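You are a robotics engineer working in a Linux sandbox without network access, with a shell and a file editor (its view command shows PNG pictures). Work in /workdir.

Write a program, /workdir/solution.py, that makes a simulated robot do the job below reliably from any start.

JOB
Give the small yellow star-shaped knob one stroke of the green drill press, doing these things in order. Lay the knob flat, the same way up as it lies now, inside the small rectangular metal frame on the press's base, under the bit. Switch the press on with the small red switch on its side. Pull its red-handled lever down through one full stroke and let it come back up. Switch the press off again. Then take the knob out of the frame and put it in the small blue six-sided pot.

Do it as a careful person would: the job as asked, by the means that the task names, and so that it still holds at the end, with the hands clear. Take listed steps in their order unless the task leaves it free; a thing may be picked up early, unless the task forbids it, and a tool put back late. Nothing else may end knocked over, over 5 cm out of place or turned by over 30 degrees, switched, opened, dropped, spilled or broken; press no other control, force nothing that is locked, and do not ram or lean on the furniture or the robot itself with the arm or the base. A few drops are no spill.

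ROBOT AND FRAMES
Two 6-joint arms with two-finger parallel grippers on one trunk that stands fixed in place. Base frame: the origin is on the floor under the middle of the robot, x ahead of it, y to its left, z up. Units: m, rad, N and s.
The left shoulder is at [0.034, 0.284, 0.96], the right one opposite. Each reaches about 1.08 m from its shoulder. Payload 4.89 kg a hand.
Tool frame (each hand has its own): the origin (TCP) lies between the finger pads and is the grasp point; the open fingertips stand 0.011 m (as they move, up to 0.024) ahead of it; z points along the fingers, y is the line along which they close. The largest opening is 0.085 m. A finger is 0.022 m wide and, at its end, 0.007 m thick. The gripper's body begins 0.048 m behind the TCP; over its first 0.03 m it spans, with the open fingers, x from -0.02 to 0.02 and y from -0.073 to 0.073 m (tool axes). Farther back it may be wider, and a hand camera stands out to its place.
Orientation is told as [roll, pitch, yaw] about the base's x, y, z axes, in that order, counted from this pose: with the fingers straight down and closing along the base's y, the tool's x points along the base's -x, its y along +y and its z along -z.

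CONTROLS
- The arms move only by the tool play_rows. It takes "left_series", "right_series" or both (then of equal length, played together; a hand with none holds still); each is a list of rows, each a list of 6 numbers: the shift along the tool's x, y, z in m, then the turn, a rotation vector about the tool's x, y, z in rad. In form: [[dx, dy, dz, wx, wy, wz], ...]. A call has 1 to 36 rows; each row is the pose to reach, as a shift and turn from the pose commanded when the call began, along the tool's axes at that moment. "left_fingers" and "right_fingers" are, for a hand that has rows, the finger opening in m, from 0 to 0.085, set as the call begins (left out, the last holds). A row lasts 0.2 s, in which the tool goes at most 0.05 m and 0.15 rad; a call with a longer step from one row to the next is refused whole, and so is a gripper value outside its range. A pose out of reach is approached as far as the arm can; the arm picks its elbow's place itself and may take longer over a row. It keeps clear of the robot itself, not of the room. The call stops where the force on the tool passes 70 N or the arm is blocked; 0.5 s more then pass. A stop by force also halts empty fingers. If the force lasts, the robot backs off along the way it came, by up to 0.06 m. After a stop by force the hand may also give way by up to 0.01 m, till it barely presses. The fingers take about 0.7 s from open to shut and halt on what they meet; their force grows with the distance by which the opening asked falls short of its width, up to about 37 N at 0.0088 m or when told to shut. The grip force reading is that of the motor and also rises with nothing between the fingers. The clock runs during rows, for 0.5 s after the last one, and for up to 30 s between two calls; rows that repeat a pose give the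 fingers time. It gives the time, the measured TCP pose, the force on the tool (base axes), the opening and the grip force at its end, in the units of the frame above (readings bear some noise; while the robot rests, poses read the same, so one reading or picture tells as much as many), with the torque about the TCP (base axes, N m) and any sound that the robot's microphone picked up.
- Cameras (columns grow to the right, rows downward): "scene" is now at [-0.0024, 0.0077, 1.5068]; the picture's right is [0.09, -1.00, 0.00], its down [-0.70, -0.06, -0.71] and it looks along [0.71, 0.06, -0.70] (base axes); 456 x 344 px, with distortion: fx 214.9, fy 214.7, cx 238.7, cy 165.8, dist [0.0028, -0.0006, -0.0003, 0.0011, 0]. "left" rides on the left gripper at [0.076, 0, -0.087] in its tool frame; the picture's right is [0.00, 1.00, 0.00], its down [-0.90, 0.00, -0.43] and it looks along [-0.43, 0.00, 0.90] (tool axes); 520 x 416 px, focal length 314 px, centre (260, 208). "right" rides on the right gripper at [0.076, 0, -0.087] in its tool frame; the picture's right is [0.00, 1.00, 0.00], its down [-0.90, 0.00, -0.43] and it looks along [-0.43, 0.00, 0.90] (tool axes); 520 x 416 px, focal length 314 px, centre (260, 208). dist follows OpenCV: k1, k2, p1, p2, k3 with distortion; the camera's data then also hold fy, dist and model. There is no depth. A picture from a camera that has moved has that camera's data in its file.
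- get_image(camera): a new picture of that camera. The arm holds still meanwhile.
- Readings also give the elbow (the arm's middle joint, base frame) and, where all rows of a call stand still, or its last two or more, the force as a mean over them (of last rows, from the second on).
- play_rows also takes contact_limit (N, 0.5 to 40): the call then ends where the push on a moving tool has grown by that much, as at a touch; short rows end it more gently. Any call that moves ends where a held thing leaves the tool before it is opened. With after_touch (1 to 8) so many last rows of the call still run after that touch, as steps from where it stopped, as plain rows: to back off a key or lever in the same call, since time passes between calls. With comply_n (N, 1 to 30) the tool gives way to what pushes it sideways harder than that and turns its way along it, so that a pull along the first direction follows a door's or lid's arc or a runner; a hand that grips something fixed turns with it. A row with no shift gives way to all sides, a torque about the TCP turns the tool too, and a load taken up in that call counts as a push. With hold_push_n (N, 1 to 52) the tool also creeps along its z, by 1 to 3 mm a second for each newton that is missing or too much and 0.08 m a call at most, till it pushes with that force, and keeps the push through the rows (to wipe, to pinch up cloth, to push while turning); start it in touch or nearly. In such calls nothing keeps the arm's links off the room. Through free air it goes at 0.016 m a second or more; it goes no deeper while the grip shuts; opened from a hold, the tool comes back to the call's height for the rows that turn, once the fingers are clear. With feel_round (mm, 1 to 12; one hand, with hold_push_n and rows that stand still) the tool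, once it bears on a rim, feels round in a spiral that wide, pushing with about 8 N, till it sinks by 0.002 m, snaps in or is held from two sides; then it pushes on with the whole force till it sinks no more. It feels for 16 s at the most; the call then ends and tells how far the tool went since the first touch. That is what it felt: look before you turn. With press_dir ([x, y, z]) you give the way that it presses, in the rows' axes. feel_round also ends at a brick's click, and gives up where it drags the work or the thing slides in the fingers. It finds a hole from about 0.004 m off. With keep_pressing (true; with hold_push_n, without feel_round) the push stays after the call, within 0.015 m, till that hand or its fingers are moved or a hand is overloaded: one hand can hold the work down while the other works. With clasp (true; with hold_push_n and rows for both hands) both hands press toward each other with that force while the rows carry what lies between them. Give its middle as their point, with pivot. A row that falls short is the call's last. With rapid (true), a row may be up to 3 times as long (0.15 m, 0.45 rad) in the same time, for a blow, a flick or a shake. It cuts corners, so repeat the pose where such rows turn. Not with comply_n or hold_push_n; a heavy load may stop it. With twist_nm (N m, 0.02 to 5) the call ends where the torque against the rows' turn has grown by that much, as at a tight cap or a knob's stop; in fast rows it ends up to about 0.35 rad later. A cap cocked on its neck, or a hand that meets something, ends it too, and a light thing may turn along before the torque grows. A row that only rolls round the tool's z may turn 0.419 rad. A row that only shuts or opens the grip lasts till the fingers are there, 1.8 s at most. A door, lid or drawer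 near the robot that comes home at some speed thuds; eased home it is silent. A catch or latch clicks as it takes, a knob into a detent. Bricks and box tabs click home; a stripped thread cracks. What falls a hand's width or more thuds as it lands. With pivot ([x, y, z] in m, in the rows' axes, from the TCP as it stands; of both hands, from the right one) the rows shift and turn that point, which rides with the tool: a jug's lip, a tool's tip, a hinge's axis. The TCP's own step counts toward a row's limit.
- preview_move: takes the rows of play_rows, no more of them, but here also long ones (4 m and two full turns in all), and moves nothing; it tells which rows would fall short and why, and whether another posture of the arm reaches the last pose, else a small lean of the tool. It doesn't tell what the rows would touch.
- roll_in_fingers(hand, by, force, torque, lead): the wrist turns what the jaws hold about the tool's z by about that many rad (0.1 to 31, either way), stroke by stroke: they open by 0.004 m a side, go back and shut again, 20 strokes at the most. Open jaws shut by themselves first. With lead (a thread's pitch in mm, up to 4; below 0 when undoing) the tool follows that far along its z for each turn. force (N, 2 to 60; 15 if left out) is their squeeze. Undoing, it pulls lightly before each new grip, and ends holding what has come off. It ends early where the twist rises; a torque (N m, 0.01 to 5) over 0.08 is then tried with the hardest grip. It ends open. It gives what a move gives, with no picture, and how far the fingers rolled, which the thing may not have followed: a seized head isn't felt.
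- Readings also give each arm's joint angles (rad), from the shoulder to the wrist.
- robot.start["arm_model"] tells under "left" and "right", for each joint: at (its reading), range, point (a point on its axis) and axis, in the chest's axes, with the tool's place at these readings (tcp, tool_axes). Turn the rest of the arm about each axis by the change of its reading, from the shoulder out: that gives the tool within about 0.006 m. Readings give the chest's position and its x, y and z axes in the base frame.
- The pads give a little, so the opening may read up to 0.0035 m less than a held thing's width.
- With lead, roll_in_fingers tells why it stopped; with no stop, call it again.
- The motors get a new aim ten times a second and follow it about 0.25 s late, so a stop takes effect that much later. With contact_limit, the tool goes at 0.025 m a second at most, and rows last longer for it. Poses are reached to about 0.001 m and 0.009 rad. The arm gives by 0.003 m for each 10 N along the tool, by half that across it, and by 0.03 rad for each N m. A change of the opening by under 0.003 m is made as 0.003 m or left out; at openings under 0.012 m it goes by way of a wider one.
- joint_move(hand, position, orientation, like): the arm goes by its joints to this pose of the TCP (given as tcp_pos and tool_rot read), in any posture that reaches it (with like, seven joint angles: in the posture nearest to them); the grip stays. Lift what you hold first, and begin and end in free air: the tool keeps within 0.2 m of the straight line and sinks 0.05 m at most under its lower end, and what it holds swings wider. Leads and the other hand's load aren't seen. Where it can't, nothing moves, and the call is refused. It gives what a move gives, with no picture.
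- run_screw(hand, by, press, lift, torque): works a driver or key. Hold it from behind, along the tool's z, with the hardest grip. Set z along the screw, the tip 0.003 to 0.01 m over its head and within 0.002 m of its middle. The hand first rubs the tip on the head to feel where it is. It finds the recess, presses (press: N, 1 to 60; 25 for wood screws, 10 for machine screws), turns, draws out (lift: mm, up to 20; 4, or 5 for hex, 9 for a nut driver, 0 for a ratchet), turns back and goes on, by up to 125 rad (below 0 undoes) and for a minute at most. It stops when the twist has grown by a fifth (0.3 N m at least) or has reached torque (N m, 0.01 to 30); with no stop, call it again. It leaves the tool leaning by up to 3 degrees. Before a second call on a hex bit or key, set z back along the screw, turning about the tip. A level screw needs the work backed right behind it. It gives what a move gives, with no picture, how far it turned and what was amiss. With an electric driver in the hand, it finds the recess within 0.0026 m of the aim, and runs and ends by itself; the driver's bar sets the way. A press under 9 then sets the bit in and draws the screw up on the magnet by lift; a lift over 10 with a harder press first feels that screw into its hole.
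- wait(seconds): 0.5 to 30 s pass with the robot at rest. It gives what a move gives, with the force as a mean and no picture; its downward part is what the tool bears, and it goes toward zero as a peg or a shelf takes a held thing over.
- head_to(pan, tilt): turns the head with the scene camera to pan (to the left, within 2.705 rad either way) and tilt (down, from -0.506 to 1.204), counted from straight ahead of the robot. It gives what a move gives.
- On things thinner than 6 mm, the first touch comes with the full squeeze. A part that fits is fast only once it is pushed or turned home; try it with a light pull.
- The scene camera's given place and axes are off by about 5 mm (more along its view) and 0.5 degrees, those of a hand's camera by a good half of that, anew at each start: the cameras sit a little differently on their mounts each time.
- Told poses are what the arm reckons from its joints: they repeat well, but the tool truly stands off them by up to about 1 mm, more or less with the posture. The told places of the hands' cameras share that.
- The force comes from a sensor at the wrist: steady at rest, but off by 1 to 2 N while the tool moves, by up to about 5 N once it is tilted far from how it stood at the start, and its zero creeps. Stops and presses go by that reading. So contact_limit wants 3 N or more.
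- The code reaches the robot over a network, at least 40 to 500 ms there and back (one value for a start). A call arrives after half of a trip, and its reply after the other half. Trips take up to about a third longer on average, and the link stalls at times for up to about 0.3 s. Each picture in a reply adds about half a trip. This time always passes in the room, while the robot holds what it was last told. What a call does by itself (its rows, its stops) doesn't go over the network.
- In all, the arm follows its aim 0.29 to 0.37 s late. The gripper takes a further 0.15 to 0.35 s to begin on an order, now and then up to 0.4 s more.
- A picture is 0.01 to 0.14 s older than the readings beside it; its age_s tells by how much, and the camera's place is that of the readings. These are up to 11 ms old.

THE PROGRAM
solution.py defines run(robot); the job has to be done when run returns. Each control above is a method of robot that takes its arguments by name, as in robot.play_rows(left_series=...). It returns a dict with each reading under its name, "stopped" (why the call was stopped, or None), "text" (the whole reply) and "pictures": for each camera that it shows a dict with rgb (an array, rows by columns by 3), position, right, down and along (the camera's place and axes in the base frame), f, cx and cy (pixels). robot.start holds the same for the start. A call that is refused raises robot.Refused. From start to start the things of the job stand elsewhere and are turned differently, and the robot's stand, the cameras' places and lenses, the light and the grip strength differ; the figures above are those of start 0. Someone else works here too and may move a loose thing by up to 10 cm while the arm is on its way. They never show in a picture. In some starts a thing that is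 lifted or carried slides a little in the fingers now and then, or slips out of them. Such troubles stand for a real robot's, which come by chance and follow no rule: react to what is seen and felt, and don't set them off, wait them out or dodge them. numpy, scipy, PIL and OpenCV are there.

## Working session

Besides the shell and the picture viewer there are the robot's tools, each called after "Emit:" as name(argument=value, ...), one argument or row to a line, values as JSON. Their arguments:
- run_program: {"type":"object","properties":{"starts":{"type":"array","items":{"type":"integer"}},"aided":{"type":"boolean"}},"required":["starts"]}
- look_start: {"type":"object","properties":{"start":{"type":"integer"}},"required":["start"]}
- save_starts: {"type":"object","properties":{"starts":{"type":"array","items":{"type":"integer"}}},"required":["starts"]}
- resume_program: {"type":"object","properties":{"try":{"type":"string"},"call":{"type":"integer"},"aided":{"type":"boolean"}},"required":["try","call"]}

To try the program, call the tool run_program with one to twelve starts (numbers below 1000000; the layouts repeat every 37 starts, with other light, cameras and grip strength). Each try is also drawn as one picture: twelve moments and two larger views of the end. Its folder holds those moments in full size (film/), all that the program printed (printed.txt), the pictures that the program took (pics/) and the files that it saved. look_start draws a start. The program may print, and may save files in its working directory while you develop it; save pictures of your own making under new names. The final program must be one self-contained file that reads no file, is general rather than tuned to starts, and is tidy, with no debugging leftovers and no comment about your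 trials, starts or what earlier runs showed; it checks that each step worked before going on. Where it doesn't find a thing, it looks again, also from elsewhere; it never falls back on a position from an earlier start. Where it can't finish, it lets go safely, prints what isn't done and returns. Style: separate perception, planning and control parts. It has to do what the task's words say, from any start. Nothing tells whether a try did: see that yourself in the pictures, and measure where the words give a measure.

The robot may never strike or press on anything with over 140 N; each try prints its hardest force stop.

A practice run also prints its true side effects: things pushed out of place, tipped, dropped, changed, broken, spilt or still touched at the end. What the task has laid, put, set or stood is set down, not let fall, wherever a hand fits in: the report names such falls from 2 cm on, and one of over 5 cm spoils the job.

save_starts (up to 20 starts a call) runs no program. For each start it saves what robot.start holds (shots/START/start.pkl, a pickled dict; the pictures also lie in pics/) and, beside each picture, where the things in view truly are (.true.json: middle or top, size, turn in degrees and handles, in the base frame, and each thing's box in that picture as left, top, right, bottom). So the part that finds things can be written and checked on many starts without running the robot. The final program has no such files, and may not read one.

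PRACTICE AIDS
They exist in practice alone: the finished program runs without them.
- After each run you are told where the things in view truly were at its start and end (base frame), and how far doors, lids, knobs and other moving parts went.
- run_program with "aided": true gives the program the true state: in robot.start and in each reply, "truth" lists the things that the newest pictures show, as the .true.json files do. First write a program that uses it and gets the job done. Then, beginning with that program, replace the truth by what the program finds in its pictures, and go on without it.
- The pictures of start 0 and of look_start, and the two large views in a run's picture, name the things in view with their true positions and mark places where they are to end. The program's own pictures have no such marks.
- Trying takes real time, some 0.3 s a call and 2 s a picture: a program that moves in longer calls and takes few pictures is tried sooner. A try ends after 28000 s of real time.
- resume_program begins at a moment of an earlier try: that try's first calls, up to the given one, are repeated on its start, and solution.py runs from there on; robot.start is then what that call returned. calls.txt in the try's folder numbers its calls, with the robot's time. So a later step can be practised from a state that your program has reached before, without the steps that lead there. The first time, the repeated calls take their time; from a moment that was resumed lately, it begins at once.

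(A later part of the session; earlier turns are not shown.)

```bash
cd /workdir && ls -la . src dev runs && wc -l src/* && cat src/a_head.py src/b_shapes.py
```

```text
.:
total 36
drwxr-xr-x  8 agent agent 4096 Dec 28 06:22 .
drwxr-xr-x 22 root  root  4096 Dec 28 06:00 ..
drwxr-xr-x  3 agent agent 4096 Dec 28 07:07 dev
drwxr-xr-x  2 agent agent 4096 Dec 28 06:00 pics
drwxr-xr-x  8 agent agent 4096 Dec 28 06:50 runs
drwxr-xr-x 42 agent agent 4096 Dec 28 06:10 shots
-rw-r--r--  1 agent agent 2604 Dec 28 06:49 solution.py
drwxr-xr-x  2 agent agent 4096 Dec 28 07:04 src
drwxr-xr-x  3 agent agent 4096 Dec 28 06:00 start0

dev:
total 10048
drwxr-xr-x 3 agent agent    4096 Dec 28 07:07 .
drwxr-xr-x 8 agent agent    4096 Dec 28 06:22 ..
drwxr-xr-x 2 agent agent    4096 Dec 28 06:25 __pycache__
-rw-r--r-- 1 agent agent    4382 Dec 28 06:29 ba0.py
-rw-r--r-- 1 agent agent    1231 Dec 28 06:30 cal35.pkl
-rw-r--r-- 1 agent agent    1034 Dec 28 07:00 col.py
-rw-r--r-- 1 agent agent     722 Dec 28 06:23 common.py
-rw-r--r-- 1 agent agent    1483 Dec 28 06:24 exp2.py
-rw-r--r-- 1 agent agent    1537 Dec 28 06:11 explore1.py
-rw-r--r-- 1 agent agent    1918 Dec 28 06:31 feas.py
-rw-r--r-- 1 agent agent     985 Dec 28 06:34 feas2.py
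-rw-r--r-- 1 agent agent    2218 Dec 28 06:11 lib0.py
-rw-r--r-- 1 agent agent 1450630 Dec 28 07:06 m.png
-rw-r--r-- 1 agent agent 2982743 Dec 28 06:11 m0.png
-rw-r--r-- 1 agent agent 2863219 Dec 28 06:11 m1.png
-rw-r--r-- 1 agent agent 2888404 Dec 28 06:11 m2.png
-rw-r--r-- 1 agent agent     616 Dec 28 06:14 mont.py
-rw-r--r-- 1 agent agent    3276 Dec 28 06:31 shp.py
-rw-r--r-- 1 agent agent    1523 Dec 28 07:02 shp2.py
-rw-r--r-- 1 agent agent    1079 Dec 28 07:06 t.py
-rw-r--r-- 1 agent agent     644 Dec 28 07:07 t_scene.py
-rw-r--r-- 1 agent agent    2096 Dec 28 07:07 t_sv.py
-rw-r--r-- 1 agent agent     562 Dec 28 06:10 tab.py
-rw-r--r-- 1 agent agent     617 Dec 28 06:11 tab2.py
-rw-r--r-- 1 agent agent    3823 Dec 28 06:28 vis.py

runs:
total 32
drwxr-xr-x 8 agent agent 4096 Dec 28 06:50 .
drwxr-xr-x 8 agent agent 4096 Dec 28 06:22 ..
drwxr-xr-x 4 agent agent 4096 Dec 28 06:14 003_start35
drwxr-xr-x 4 agent agent 4096 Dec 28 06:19 004_start35
drwxr-xr-x 4 agent agent 4096 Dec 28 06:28 005_start35
drwxr-xr-x 4 agent agent 4096 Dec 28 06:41 006_start35
drwxr-xr-x 4 agent agent 4096 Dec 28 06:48 007_start35
drwxr-xr-x 4 agent agent 4096 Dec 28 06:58 008_start35

src:
total 60
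drwxr-xr-x 2 agent agent  4096 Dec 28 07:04 .
drwxr-xr-x 8 agent agent  4096 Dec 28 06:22 ..
-rw-r--r-- 1 agent agent  4930 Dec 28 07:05 a_head.py
-rw-r--r-- 1 agent agent  3913 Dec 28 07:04 b_shapes.py
-rw-r--r-- 1 agent agent 16461 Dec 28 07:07 c_percept.py
-rw-r--r-- 1 agent agent  3743 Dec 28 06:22 d_kin.py
-rw-r--r-- 1 agent agent 10556 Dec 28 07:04 e_plan.py
-rw-r--r-- 1 agent agent  3186 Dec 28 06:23 g_control.py
  149 src/a_head.py
  106 src/b_shapes.py
  349 src/c_percept.py
   73 src/d_kin.py
  212 src/e_plan.py
   73 src/g_control.py
  962 total
"""One stroke of the drill press on the star knob, then the knob into the pot.

The file has five parts: geometry and the shapes of the things, perception,
planning, control, and the job itself. Poses are 4 x 4 matrices in the robot's
base frame unless a name says otherwise. The press's own frame has its origin
on the base plate in the middle of the metal frame, x toward the column, y to
the switch's side and z up.
"""
import collections
import itertools

import cv2
import numpy as np
from scipy.ndimage import map_coordinates
from scipy.optimize import least_squares, minimize
from scipy.spatial.transform import Rotation

# =============================================================================
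# Geometry
# =============================================================================

X, Y, Z = np.eye(3)
FINGERS_DOWN = np.diag([-1.0, 1.0, -1.0])
rad = np.radians


class Unfinished(Exception):
    """A step of the job could not be done."""


def unit(vector):
    vector = np.asarray(vector, float)
    return vector / np.linalg.norm(vector, axis=-1, keepdims=True)


def wrap(angle, period=2 * np.pi):
    return (angle + period / 2) % period - period / 2


def turn(axis, angle):
    """Rotation matrix about an axis; a stack of them for an array of angles."""
    return Rotation.from_rotvec(np.multiply.outer(angle, axis)).as_matrix()


def pose(position=(0, 0, 0), rotation=np.eye(3)):
    matrix = np.eye(4)
    matrix[:3, :3] = rotation
    matrix[:3, 3] = position
    return matrix


def nudge(change):
    """The pose of a shift and a rotation vector, given as six numbers."""
    return pose(change[:3], Rotation.from_rotvec(change[3:]).as_matrix())


def inverse(frame):
    return pose(-frame[:3, :3].T @ frame[:3, 3], frame[:3, :3].T)


def offset(start, end):
    """Shift and rotation vector from one pose to another, in the first one's axes."""
    step = inverse(start) @ end
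    return np.r_[step[:3, 3], Rotation.from_matrix(step[:3, :3]).as_rotvec()]


def to_outer(frame, points):
    return np.asarray(points) @ frame[:3, :3].T + frame[:3, 3]


def to_inner(frame, points):
    return (np.asarray(points) - frame[:3, 3]) @ frame[:3, :3]


def shifted(frame, shift):
    return pose(frame[:3, 3] + shift, frame[:3, :3])


def heading(frame):
    return np.arctan2(frame[1, 0], frame[0, 0])


def interpolate(poses, step, angle_step):
    """Poses along straight lines through the given ones, no farther apart than the steps."""
    path = [poses[0]]
    for start, end in zip(poses[:-1], poses[1:]):
        change = offset(start, end)
        size = max(np.linalg.norm(change[:3]) / step, np.linalg.norm(change[3:]) / angle_step)
        count = max(1, int(np.ceil(size)))
        parts = np.outer(np.arange(1, count + 1) / count, change)
        steps = np.tile(np.eye(4), (count, 1, 1))
        steps[:, :3, 3] = parts[:, :3]
        steps[:, :3, :3] = Rotation.from_rotvec(parts[:, 3:]).as_matrix()
        path.extend(start @ steps)


class Box:
    def __init__(self, low, high):
        self.middle = (np.array(high) + low) / 2
        self.half = (np.array(high) - low) / 2

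    def distance(self, points):
        over = np.abs(points - self.middle) - self.half
        return np.linalg.norm(np.maximum(over, 0), axis=-1) + np.minimum(over.max(-1), 0)

    def corners(self):
        """Points that span the box as it is made, with rounded edges."""
        inset = 0.45 * self.half.min() * (1 - np.eye(3))
        signs = np.array(list(itertools.product((-1, 1), repeat=3)))
        return (self.middle + signs[:, None] * (self.half - inset)).reshape(-1, 3)


class Cylinder:
    def __init__(self, start, end, radius):
        span = np.array(end, float) - start
        self.middle = start + span / 2
        self.axis = unit(span)
        self.half = np.linalg.norm(span) / 2
        self.radius = radius

    def distance(self, points):
        relative = points - self.middle
        along = relative @ self.axis
        radial = np.sqrt(np.maximum((relative ** 2).sum(-1) - along ** 2, 0)) - self.radius
        return extruded(radial, np.abs(along) - self.half)

    def corners(self):
        side = unit(np.cross(self.axis, Y + 0.1 * X))
        ring = self.radius * turn(self.axis, np.arange(12) * np.pi / 6) @ side
        return np.vstack([self.middle + end * self.half * self.axis + ring for end in (-1, 1)])


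class Wall:
    """Everything behind a plane whose normal points into the room."""

    def __init__(self, point, normal):
        self.point = np.array(point)
        self.normal = unit(normal)

    def distance(self, points):
        return (points - self.point) @ self.normal


def extruded(across, along):
    """Signed distance to a prism, from the distances to its outline and to its ends."""
    outside = np.hypot(np.maximum(across, 0), np.maximum(along, 0))
    return outside + np.minimum(np.maximum(across, along), 0)



# =============================================================================
# Shapes of the things (m)
# =============================================================================

PLATE_HEIGHT, PLATE_THICKNESS = 0.76, 0.02
FRAME_INSIDE = np.array([0.031, 0.021])
FRAME_WALL = 0.005
WINDOW_MIDDLE, WINDOW_HALF = np.array([-0.0524, 0, 0.0005]), np.array([0.0082, 0.0272])
BIT_RADIUS = 0.002
LEVER_PIVOT = np.array([0.045, -0.05, 0.175])
LEVER_REST, LEVER_STROKE = rad(30), rad(78)
HANDLE_SPAN, HANDLE_RADIUS = (0.15, 0.21), 0.013
SWITCH_OFF = np.array([0.082, 0.039, 0.175])
SWITCH_HALF = np.array([0.0035, 0.007, 0.006])
SWITCH_TRAVEL = 0.014

PRESS_GREEN = {
    "plate": Box((-0.073, -0.072, -PLATE_THICKNESS), (0.128, 0.072, 0.0)),
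    "quill guide": Box((-0.018, -0.018, 0.15), (0.026, 0.018, 0.19)),
    "gear case": Box((0.026, -0.032, 0.145), (0.118, 0.032, 0.205)),
    "motor": Cylinder((0.08, 0, 0.205), (0.08, 0, 0.3), 0.035),
    "hood": Box((-0.033, -0.033, 0.296), (0.13, 0.033, 0.345)),
}
PRESS_METAL = {
    "column": Cylinder((0.093, 0, 0), (0.093, 0, 0.15), 0.016),
    "bit": Cylinder((0, 0, 0.064), (0, 0, 0.088), BIT_RADIUS),
    "chuck": Cylinder((0, 0, 0.087), (0, 0, 0.113), 0.011),
    "quill": Cylinder((0, 0, 0.113), (0, 0, 0.3), 0.0125),
    "lever hub": Cylinder(LEVER_PIVOT - 0.011 * Y, LEVER_PIVOT + 0.02 * Y, 0.013),
}


def lever_frame(angle):
    """The lever in the press's frame, pulled by an angle: z along it, x against the pull."""
    return pose(LEVER_PIVOT, turn(Y, -LEVER_REST - angle))


def lever_part(span, radius):
    return Cylinder(*to_outer(lever_frame(0.0), np.outer(span, Z)), radius)


HANDLE = lever_part(HANDLE_SPAN, HANDLE_RADIUS)


def polar(points):
    return np.hypot(points[..., 0], points[..., 1]), np.arctan2(points[..., 1], points[..., 0])


class Knob:
    """A five-pointed star with a hub on top. Its frame: under the star's middle, x along a point."""

    NAME, COLOUR, PERIOD = "knob", "yellow", 2 * np.pi / 5
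    RADIUS, HEIGHT, MIDDLE, WIDTH = 0.0206, 0.024, 0.008, 0.033
    STAR_HEIGHT, HUB_RADIUS = 0.0115, 0.008

    @staticmethod
    def star_radius(angle):
        return 0.018 + 0.0026 * np.cos(5 * angle)

    @classmethod
    def distance(cls, points):
        radius, angle = polar(points)
        height = points[..., 2]
        star = extruded(radius - cls.star_radius(angle), np.maximum(-height, height - cls.STAR_HEIGHT))
        return np.minimum(star, extruded(radius - cls.HUB_RADIUS, np.maximum(-height, height - cls.HEIGHT)))

    @classmethod
    def rim(cls):
        """Points round the star's lower edge."""
        angles = np.arange(60) * np.pi / 30
        return turn(Z, angles)[:, :, 0] * cls.star_radius(angles)[:, None]


class Pot:
    """A six-sided pot that widens upward. Its frame: under its middle, x toward a corner."""

    NAME, COLOUR, PERIOD = "pot", "blue", np.pi / 3
    RADIUS, HEIGHT, MIDDLE, WIDTH = 0.036, 0.056, 0.03, 0.07
    FOOT, MOUTH, WALL, FLOOR = 0.0213, 0.0312, 0.002, 0.007

    @classmethod
    def beyond_wall(cls, points):
        radius, angle = polar(points)
        across = radius * np.cos(wrap(angle - cls.PERIOD / 2, cls.PERIOD))
        return across - cls.FOOT - (cls.MOUTH - cls.FOOT) * np.clip(points[..., 2] / cls.HEIGHT, 0, 1)

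    @classmethod
    def distance(cls, points):
        height = points[..., 2]
        return extruded(cls.beyond_wall(points), np.maximum(-height, height - cls.HEIGHT))

    @classmethod
    def wall_distance(cls, points):
        across = np.abs(cls.beyond_wall(points) + cls.WALL / 2) - cls.WALL / 2
        return extruded(across, points[..., 2] - cls.HEIGHT)


def fingertip(gap):
    """How far the fingertips stand ahead of the TCP at an opening."""
    return np.sqrt(0.0575 ** 2 - (gap / 2 - 0.0055) ** 2) - 0.033


FINGER_HALF_WIDTH = 0.011
CAMERA_MOUNT = pose((0.076, 0, -0.087), turn(Y, -0.4445) @ turn(Z, np.pi / 2))
```

```bash
cd /workdir && cat src/c_percept.py
```

```text
# =============================================================================
# Perception
# =============================================================================

COLOURS = {
    "red": lambda r, g, b: r - 2.1 * np.maximum(g, b) - 4,
    "yellow": lambda r, g, b: np.minimum(0.5 * g - b, g - 0.6 * r) - 3,
    "blue": lambda r, g, b: np.minimum(b - 1.12 * g, b - 1.2 * r) - 3,
}


class View:
    """A picture with its camera. A hand camera's view also keeps the tool's pose."""

    def __init__(self, picture, side=None, tool=None):
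        self.rgb = picture["rgb"].astype(np.float32)
        self.smooth = cv2.GaussianBlur(self.rgb, (0, 0), 0.7).transpose(2, 0, 1)
        self.focal = picture["f"]
        self.centre = np.array([picture["cx"], picture["cy"]]) - 0.5
        axes = np.array([picture["right"], picture["down"], picture["along"]]).T
        self.camera = pose(picture["position"], Rotation.from_matrix(axes).as_matrix())
        self.side, self.tool = side, tool

    def project(self, points, frame=np.eye(4)):
        seen = to_outer(inverse(self.camera) @ frame, points)
        return self.focal * seen[..., :2] / np.maximum(seen[..., 2:], 0.01) + self.centre

    def rays(self, pixels):
        flat = (np.asarray(pixels) - self.centre) / self.focal
        return unit(np.concatenate([flat, np.ones_like(flat[..., :1])], -1)) @ self.camera[:3, :3].T

    def on_plane(self, pixel, point, normal=Z):
        ray, origin = self.rays(pixel), self.camera[:3, 3]
        return origin + ray * ((point - origin) @ normal) / (ray @ normal)

    def pixel_size(self, point):
        return to_inner(self.camera, point)[2] / self.focal

    def inside(self, pixels, margin=0):
        size = np.array(self.rgb.shape[1::-1]) - 1
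        return ((pixels >= margin) & (pixels <= size - margin)).all(-1)

    def colour(self, name):
        """A map that is above zero where the picture has the colour."""
        return COLOURS[name](*self.smooth)

    def blobs(self, name, least_area=6):
        """Middle, area and mask of each patch of a colour."""
        count, labels, stats, middles = cv2.connectedComponentsWithStats((self.colour(name) > 0).astype(np.uint8))
        areas = stats[:, cv2.CC_STAT_AREA]
        return [(middles[i], areas[i], labels == i) for i in range(1, count) if areas[i] >= least_area]


def sample(image, pixels, outside=0.0):
    return map_coordinates(image, [pixels[..., 1], pixels[..., 0]], order=1, cval=outside)


def level_pose(x, y, z, angle):
    return pose((x, y, z), turn(Z, angle))


# ---- The press --------------------------------------------------------------

class PressFinder:
    """Finds the press to about a centimetre by its green outline and its red handle."""

    def __init__(self, view):
        self.view = view
        r, g, b = view.smooth
        self.green = np.clip(np.minimum(g - r + 0.08 * (g + r), 1.2 * g - b) / (0.2 * (g + r) + 5), 0, 1)
        self.red = (view.colour("red") > 0).astype(np.float32)
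        self.corners = [part.corners() for part in PRESS_GREEN.values()]

    def drawn(self, corner_sets, press):
        mask = np.zeros(self.green.shape, np.uint8)
        for corners in corner_sets:
            hull = cv2.convexHull(np.int32(16 * self.view.project(corners, press)))
            cv2.fillConvexPoly(mask, hull, 1, shift=4)
        return mask

    def likeness(self, press):
        body = self.drawn(self.corners, press)
        reach = int(np.clip(0.015 / self.view.pixel_size(press[:3, 3]), 2, 20))
        around = cv2.dilate(body, np.ones((2 * reach + 1,) * 2, np.uint8)) - body
        handle = self.drawn([HANDLE.corners()], press)
        return cv2.mean(self.green, body)[0] - cv2.mean(self.green, around)[0] + 0.2 * cv2.mean(self.red, handle)[0]

    def refine(self, press):
        def moved(change):
            return press @ level_pose(*change[:2], 0, 6 * change[2])

        simplex = np.vstack([np.zeros(3), 0.015 * np.eye(3)])
        best = minimize(lambda change: -self.likeness(moved(change)), np.zeros(3), method="Nelder-Mead",
                        options={"initial_simplex": simplex, "xatol": 3e-4, "fatol": 1e-3})
        return -best.fun, moved(best.x)

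    def search(self):
        """The press's pose, or None."""
        body = np.vstack([(corners[::3] + corners.mean(0)) / 2 for corners in self.corners])
        bench = [(x, y, -PLATE_THICKNESS) for x in (-0.11, -0.03, 0.05) for y in (-0.11, 0.11)]
        places = np.array(list(itertools.product(np.arange(0.2, 1.2, 0.015), np.arange(-0.9, 0.9, 0.015),
                                                 [PLATE_HEIGHT])))
        guesses = []
        for angle in rad(np.arange(-105, 106, 15)):
            def share(image, points):
                return sample(image, self.view.project(places[:, None] + points @ turn(Z, angle).T)).mean(1)

            scores = share(self.green, body) - share(self.green, bench) + 0.3 * share(self.red, [HANDLE.middle])
            guesses.append((scores.max(), level_pose(*places[scores.argmax()], angle)))
        guesses.sort(key=lambda guess: -guess[0])
        score, press = max((self.refine(guess) for _, guess in guesses[:4]), key=lambda found: found[0])
        return press if score > 0.6 else None


def plate_marks():
    """Stripes on the base plate, as rows: middle, direction across, half width, 1 if bright else -1."""
    long_half, short_half = FRAME_INSIDE + FRAME_WALL / 2
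    rows = []
    for sign in (-1, 1):
        rows += [(x, sign * short_half, FRAME_WALL, *Y, FRAME_WALL / 2, 1) for x in np.linspace(-0.024, 0.024, 5)]
        rows += [(sign * long_half, y, FRAME_WALL, *X, FRAME_WALL / 2, 1) for y in (-0.012, 0, 0.012)]
        rows += [(*(WINDOW_MIDDLE + sign * y * Y), *X, WINDOW_HALF[0], -1) for y in (0.006, 0.018)]
        rows += [(*(WINDOW_MIDDLE + sign * 0.003 * X), *Y, WINDOW_HALF[1], -1)]
    return np.array(rows)


def stripe_middle(profile, half, flank):
    """Index of the middle of a bright stripe in a profile, or None."""
    kernel = np.r_[np.full(flank, -0.5 / flank), np.full(2 * half + 1, 1 / (2 * half + 1)), np.full(flank, -0.5 / flank)]
    response = np.convolve(profile, kernel, "valid")
    if response.max() < 10:
        return None
    middle = response.argmax() + half + flank
    level = np.median(profile[middle - half + 5:middle + half - 4])
    edges = []
    for sign in (-1, 1):
        steps = np.arange(half - 15, half + flank + 1)
        slope = profile[middle + sign * steps]
        threshold = (level + slope[-flank:].min()) / 2
        falls = np.flatnonzero((slope[:-1] >= threshold) & (slope[1:] < threshold))
        if not len(falls):
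            return None
        edges.append(middle + sign * steps[falls[-1]])
    return np.mean(edges)


def measure_marks(view, press, reach):
    """The marks that a view shows, and the pixel where each one's middle is seen."""
    step, flank = 1e-4, 25
    images = {1: view.rgb[..., ::2].min(-1), -1: -view.rgb[..., 1]}
    strange = np.maximum(view.colour("yellow"), view.colour("blue"))
    marks, pixels = [], []
    for mark in plate_marks():
        middle, across, half, sign = mark[:3], mark[3:6], mark[6], mark[7]
        span = reach + half + flank * step
        offsets = np.arange(-span, span, step)
        strip = middle + offsets[:, None, None] * across + np.outer(np.linspace(-0.003, 0.003, 7), np.cross(across, Z))
        strip = view.project(strip, press)
        if not view.inside(strip).all() or (sample(strange, strip) > 0).mean() > 0.1:
            continue
        found = stripe_middle(sample(images[sign], strip).mean(1), round(half / step), flank)
        if found is not None:
            marks.append(mark)
            pixels.append(view.project(middle + (found * step - span) * across, press))
    return np.reshape(marks, (-1, 8)), np.reshape(pixels, (-1, 2))


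def mark_errors(view, press, marks, pixels):
    """How many pixels each seen mark lies across its stripe."""
    expected = view.project(marks[:, :3], press)
    along = unit(view.project(marks[:, :3] + 0.001 * np.cross(marks[:, 3:6], Z), press) - expected)
    return (pixels - expected)[:, 0] * along[:, 1] - (pixels - expected)[:, 1] * along[:, 0]


def softened(errors):
    """Errors, in their own spreads, with the pull of outliers bounded."""
    return errors / (1 + (errors / 2) ** 2) ** 0.35


class Survey:
    """The press's pose and the true mounts of the hand cameras, from views of the base plate."""

    MOUNT_SPREAD = np.repeat([0.003, 0.005], 3)
    POSTURE_SPREAD = np.repeat([0.0004, 0.0012], 3)
    PIXEL_SPREAD = 0.3

    def __init__(self, press):
        self.press = press
        self.mounts = {"left": np.zeros(6), "right": np.zeros(6)}
        self.views = []

    def place(self, view, posture=np.zeros(6)):
        view.camera = view.tool @ CAMERA_MOUNT @ nudge(self.mounts[view.side] + posture)
        return view

    def add(self, view):
        """Take in a view. False if it shows too little of the marks."""
        own = self.fitted_alone(view)
        if own is None:
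            return False
        self.views.append((view, *own))
        self.adjust()
        return True

    def fitted_alone(self, view, spread=np.array([0.004] * 3 + [0.01] * 3), reaches=(0.009, 0.004, 0.002)):
        """Move a view's camera till its marks fit; gives the marks and their pixels, or None."""
        posture = np.zeros(6)
        for reach in reaches:
            seen = measure_marks(self.place(view, posture), self.press, reach)
            if len(seen[0]) < 8:
                self.place(view)
                return None

            def errors(scaled):
                self.place(view, scaled * spread)
                return np.r_[softened(mark_errors(view, self.press, *seen) / (250 * reach * self.PIXEL_SPREAD)), scaled]

            posture = least_squares(errors, posture / spread).x * spread
        good = np.abs(mark_errors(self.place(view, posture), self.press, *seen)) < 1.0
        if good.sum() < max(8, 0.7 * len(good)):
            self.place(view)
            return None
        return seen[0][good], seen[1][good]

    def adjust(self):
        before = self.press
        spreads = np.r_[[0.02] * 3, 0.1, np.tile(self.MOUNT_SPREAD, 2), np.tile(self.POSTURE_SPREAD, len(self.views))]

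        def errors(scaled):
            values = scaled * spreads
            self.press = before @ level_pose(*values[:4])
            self.mounts = {"left": values[4:10], "right": values[10:16]}
            seen = [mark_errors(self.place(view, posture), self.press, marks, pixels)
                    for (view, marks, pixels), posture in zip(self.views, values[16:].reshape(-1, 6))]
            return np.r_[softened(np.concatenate(seen) / self.PIXEL_SPREAD), scaled]

        errors(least_squares(errors, np.zeros(len(spreads)), max_nfev=15).x)

    def anchored(self, view):
        """The view with its camera placed by the marks that it shows, if there are enough of them."""
        self.fitted_alone(view, 2 * self.POSTURE_SPREAD, (0.003, 0.002))
        return view


def switch_travel(view, press):
    """How far the switch's red slider stands from OFF, or None if it isn't seen."""
    for middle, area, _ in view.blobs("red", 20):
        point = view.on_plane(middle, to_outer(press, SWITCH_OFF + 0.002 * Y), press[:3, 1])
        along, _, up = SWITCH_OFF - to_inner(press, point)
        width = np.sqrt(area) * view.pixel_size(point)
        if -0.006 < along < SWITCH_TRAVEL + 0.006 and abs(up) < 0.008 and 0.005 < width < 0.02:
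            return along
    return None


def lever_at_rest(view, press):
    """Whether the red handle is seen where it rests."""
    pixels = view.project(HANDLE.middle + np.outer(np.linspace(-0.02, 0.025, 10), HANDLE.axis), press)
    return (sample(view.colour("red"), pixels) > 0).mean() >= 0.6


# ---- The knob and the pot ---------------------------------------------------

Sighting = collections.namedtuple("Sighting", "pose agreement")
STANDING_SPREAD = np.array([0.03, 0.03, 0.001, 1e-4, 1e-4, 1.0])
BENCH_AREA = Box((-0.22, -0.45, -1), (0.27, 0.3, 1))


def outline(view, colour, mask, count=140):
    """Pixels along a patch's edge, where it is sharp and off the picture's border."""
    x, y, width, height = cv2.boundingRect(mask.astype(np.uint8))
    patch = np.pad(mask[y:y + height, x:x + width].astype(np.float32), 3)
    fine = cv2.resize(cv2.GaussianBlur(patch, (0, 0), 0.6), None, fx=4, fy=4) > 0.45
    edges = cv2.findContours(fine.astype(np.uint8), cv2.RETR_EXTERNAL, cv2.CHAIN_APPROX_NONE)[0]
    edge = np.vstack(edges)[:, 0]
    pixels = (edge[::len(edge) // count + 1] + 0.5) / 4 - 3.5 + (x, y)
    sharpness = sample(np.hypot(*np.gradient(view.colour(colour))), pixels)
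    return pixels[view.inside(pixels, 2) & (sharpness > 0.35 * np.median(sharpness))]


def off_the_frame(view, press, pixels):
    """The pixels that show neither the metal frame's top nor its walls, which mirror the knob."""
    origin, rays = to_inner(press, view.camera[:3, 3]), view.rays(pixels) @ press[:3, :3]
    hidden = np.zeros(len(pixels), bool)
    for height in np.linspace(0, FRAME_WALL, 6):
        points = origin + rays * ((height - origin[2]) / rays[:, 2:])
        beyond = (np.abs(points[:, :2]) - FRAME_INSIDE).max(1)
        hidden |= (beyond > -0.001) & (beyond < 0.002)
    return pixels[~hidden]


def fit_outline(view, thing, pixels, guess, spread):
    """The pose near a guess at which the rays through an outline just graze the thing."""
    if len(pixels) < 20:
        return Sighting(guess, 0.0)
    middle = to_outer(guess, thing.HEIGHT / 2 * Z)
    rays, origin, pixel = view.rays(pixels), view.camera[:3, 3], view.pixel_size(middle)
    depths = rays @ (middle - origin)
    points = origin + (depths[:, None] + np.linspace(-1.4, 1.4, 70) * thing.RADIUS)[..., None] * rays[:, None]

    def misses(scaled):
        erosion = 0.5 * (1 + scaled[6]) * pixel
        distances = thing.distance(to_inner(guess @ nudge(scaled[:6] * spread), points)).min(1)
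        return (distances + erosion) / (0.0002 + 0.5 * pixel)

    best = least_squares(lambda scaled: np.r_[0.4 * softened(misses(scaled)), scaled], np.zeros(7),
                         x_scale="jac", max_nfev=30).x
    return Sighting(guess @ nudge(best[:6] * spread), np.mean(np.exp(-0.5 * (misses(best) / 1.5) ** 2)))


def support_under(press, point):
    """Height of the base plate or of the bench, whichever lies under a point."""
    on_plate = PRESS_GREEN["plate"].distance(to_inner(press, point) * (1, 1, 0)) <= 0
    return press[2, 3] - (0 if on_plate else PLATE_THICKNESS)


def patches(view, thing, press):
    """Foot point and outline of each lone patch on the bench that has a thing's colour and size."""
    coloured = view.colour(thing.COLOUR) > 0
    for middle, area, mask in view.blobs(thing.COLOUR):
        height = support_under(press, view.on_plane(middle, press[:3, 3] + thing.MIDDLE * Z))
        point = view.on_plane(middle, (height + thing.MIDDLE) * Z)
        width = np.sqrt(4 * area / np.pi) * view.pixel_size(point)
        if BENCH_AREA.distance(to_inner(press, point)) > 0 or not 0.55 < width / thing.WIDTH < 1.45:
            continue
        around = cv2.dilate(mask.astype(np.uint8), np.ones((9, 9), np.uint8)) > mask
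        if coloured[around].mean() < 0.08:
            yield point - thing.MIDDLE * Z, off_the_frame(view, press, outline(view, thing.COLOUR, mask))


def find_standing(view, thing, press):
    """Sightings of a thing standing upright on the bench or on the press, the likeliest first."""
    sightings = [max((fit_outline(view, thing, pixels, level_pose(*foot, part * thing.PERIOD), STANDING_SPREAD)
                      for part in (0, 1 / 3, 2 / 3)), key=lambda sighting: sighting.agreement)
                 for foot, pixels in patches(view, thing, press)]
    return sorted(sightings, key=lambda sighting: -sighting.agreement)


def find_near(view, thing, press, guess, spread):
    """A sighting of a thing that should be close to a guess."""
    middle = to_outer(guess, thing.MIDDLE * Z)
    size = thing.WIDTH / view.pixel_size(middle)
    for centre, _, mask in view.blobs(thing.COLOUR, 0.2 * size ** 2):
        if np.linalg.norm(centre - view.project(middle)) < 0.6 * size:
            pixels = off_the_frame(view, press, outline(view, thing.COLOUR, mask))
            return fit_outline(view, thing, pixels, guess, spread)
    return Sighting(guess, 0.0)
```

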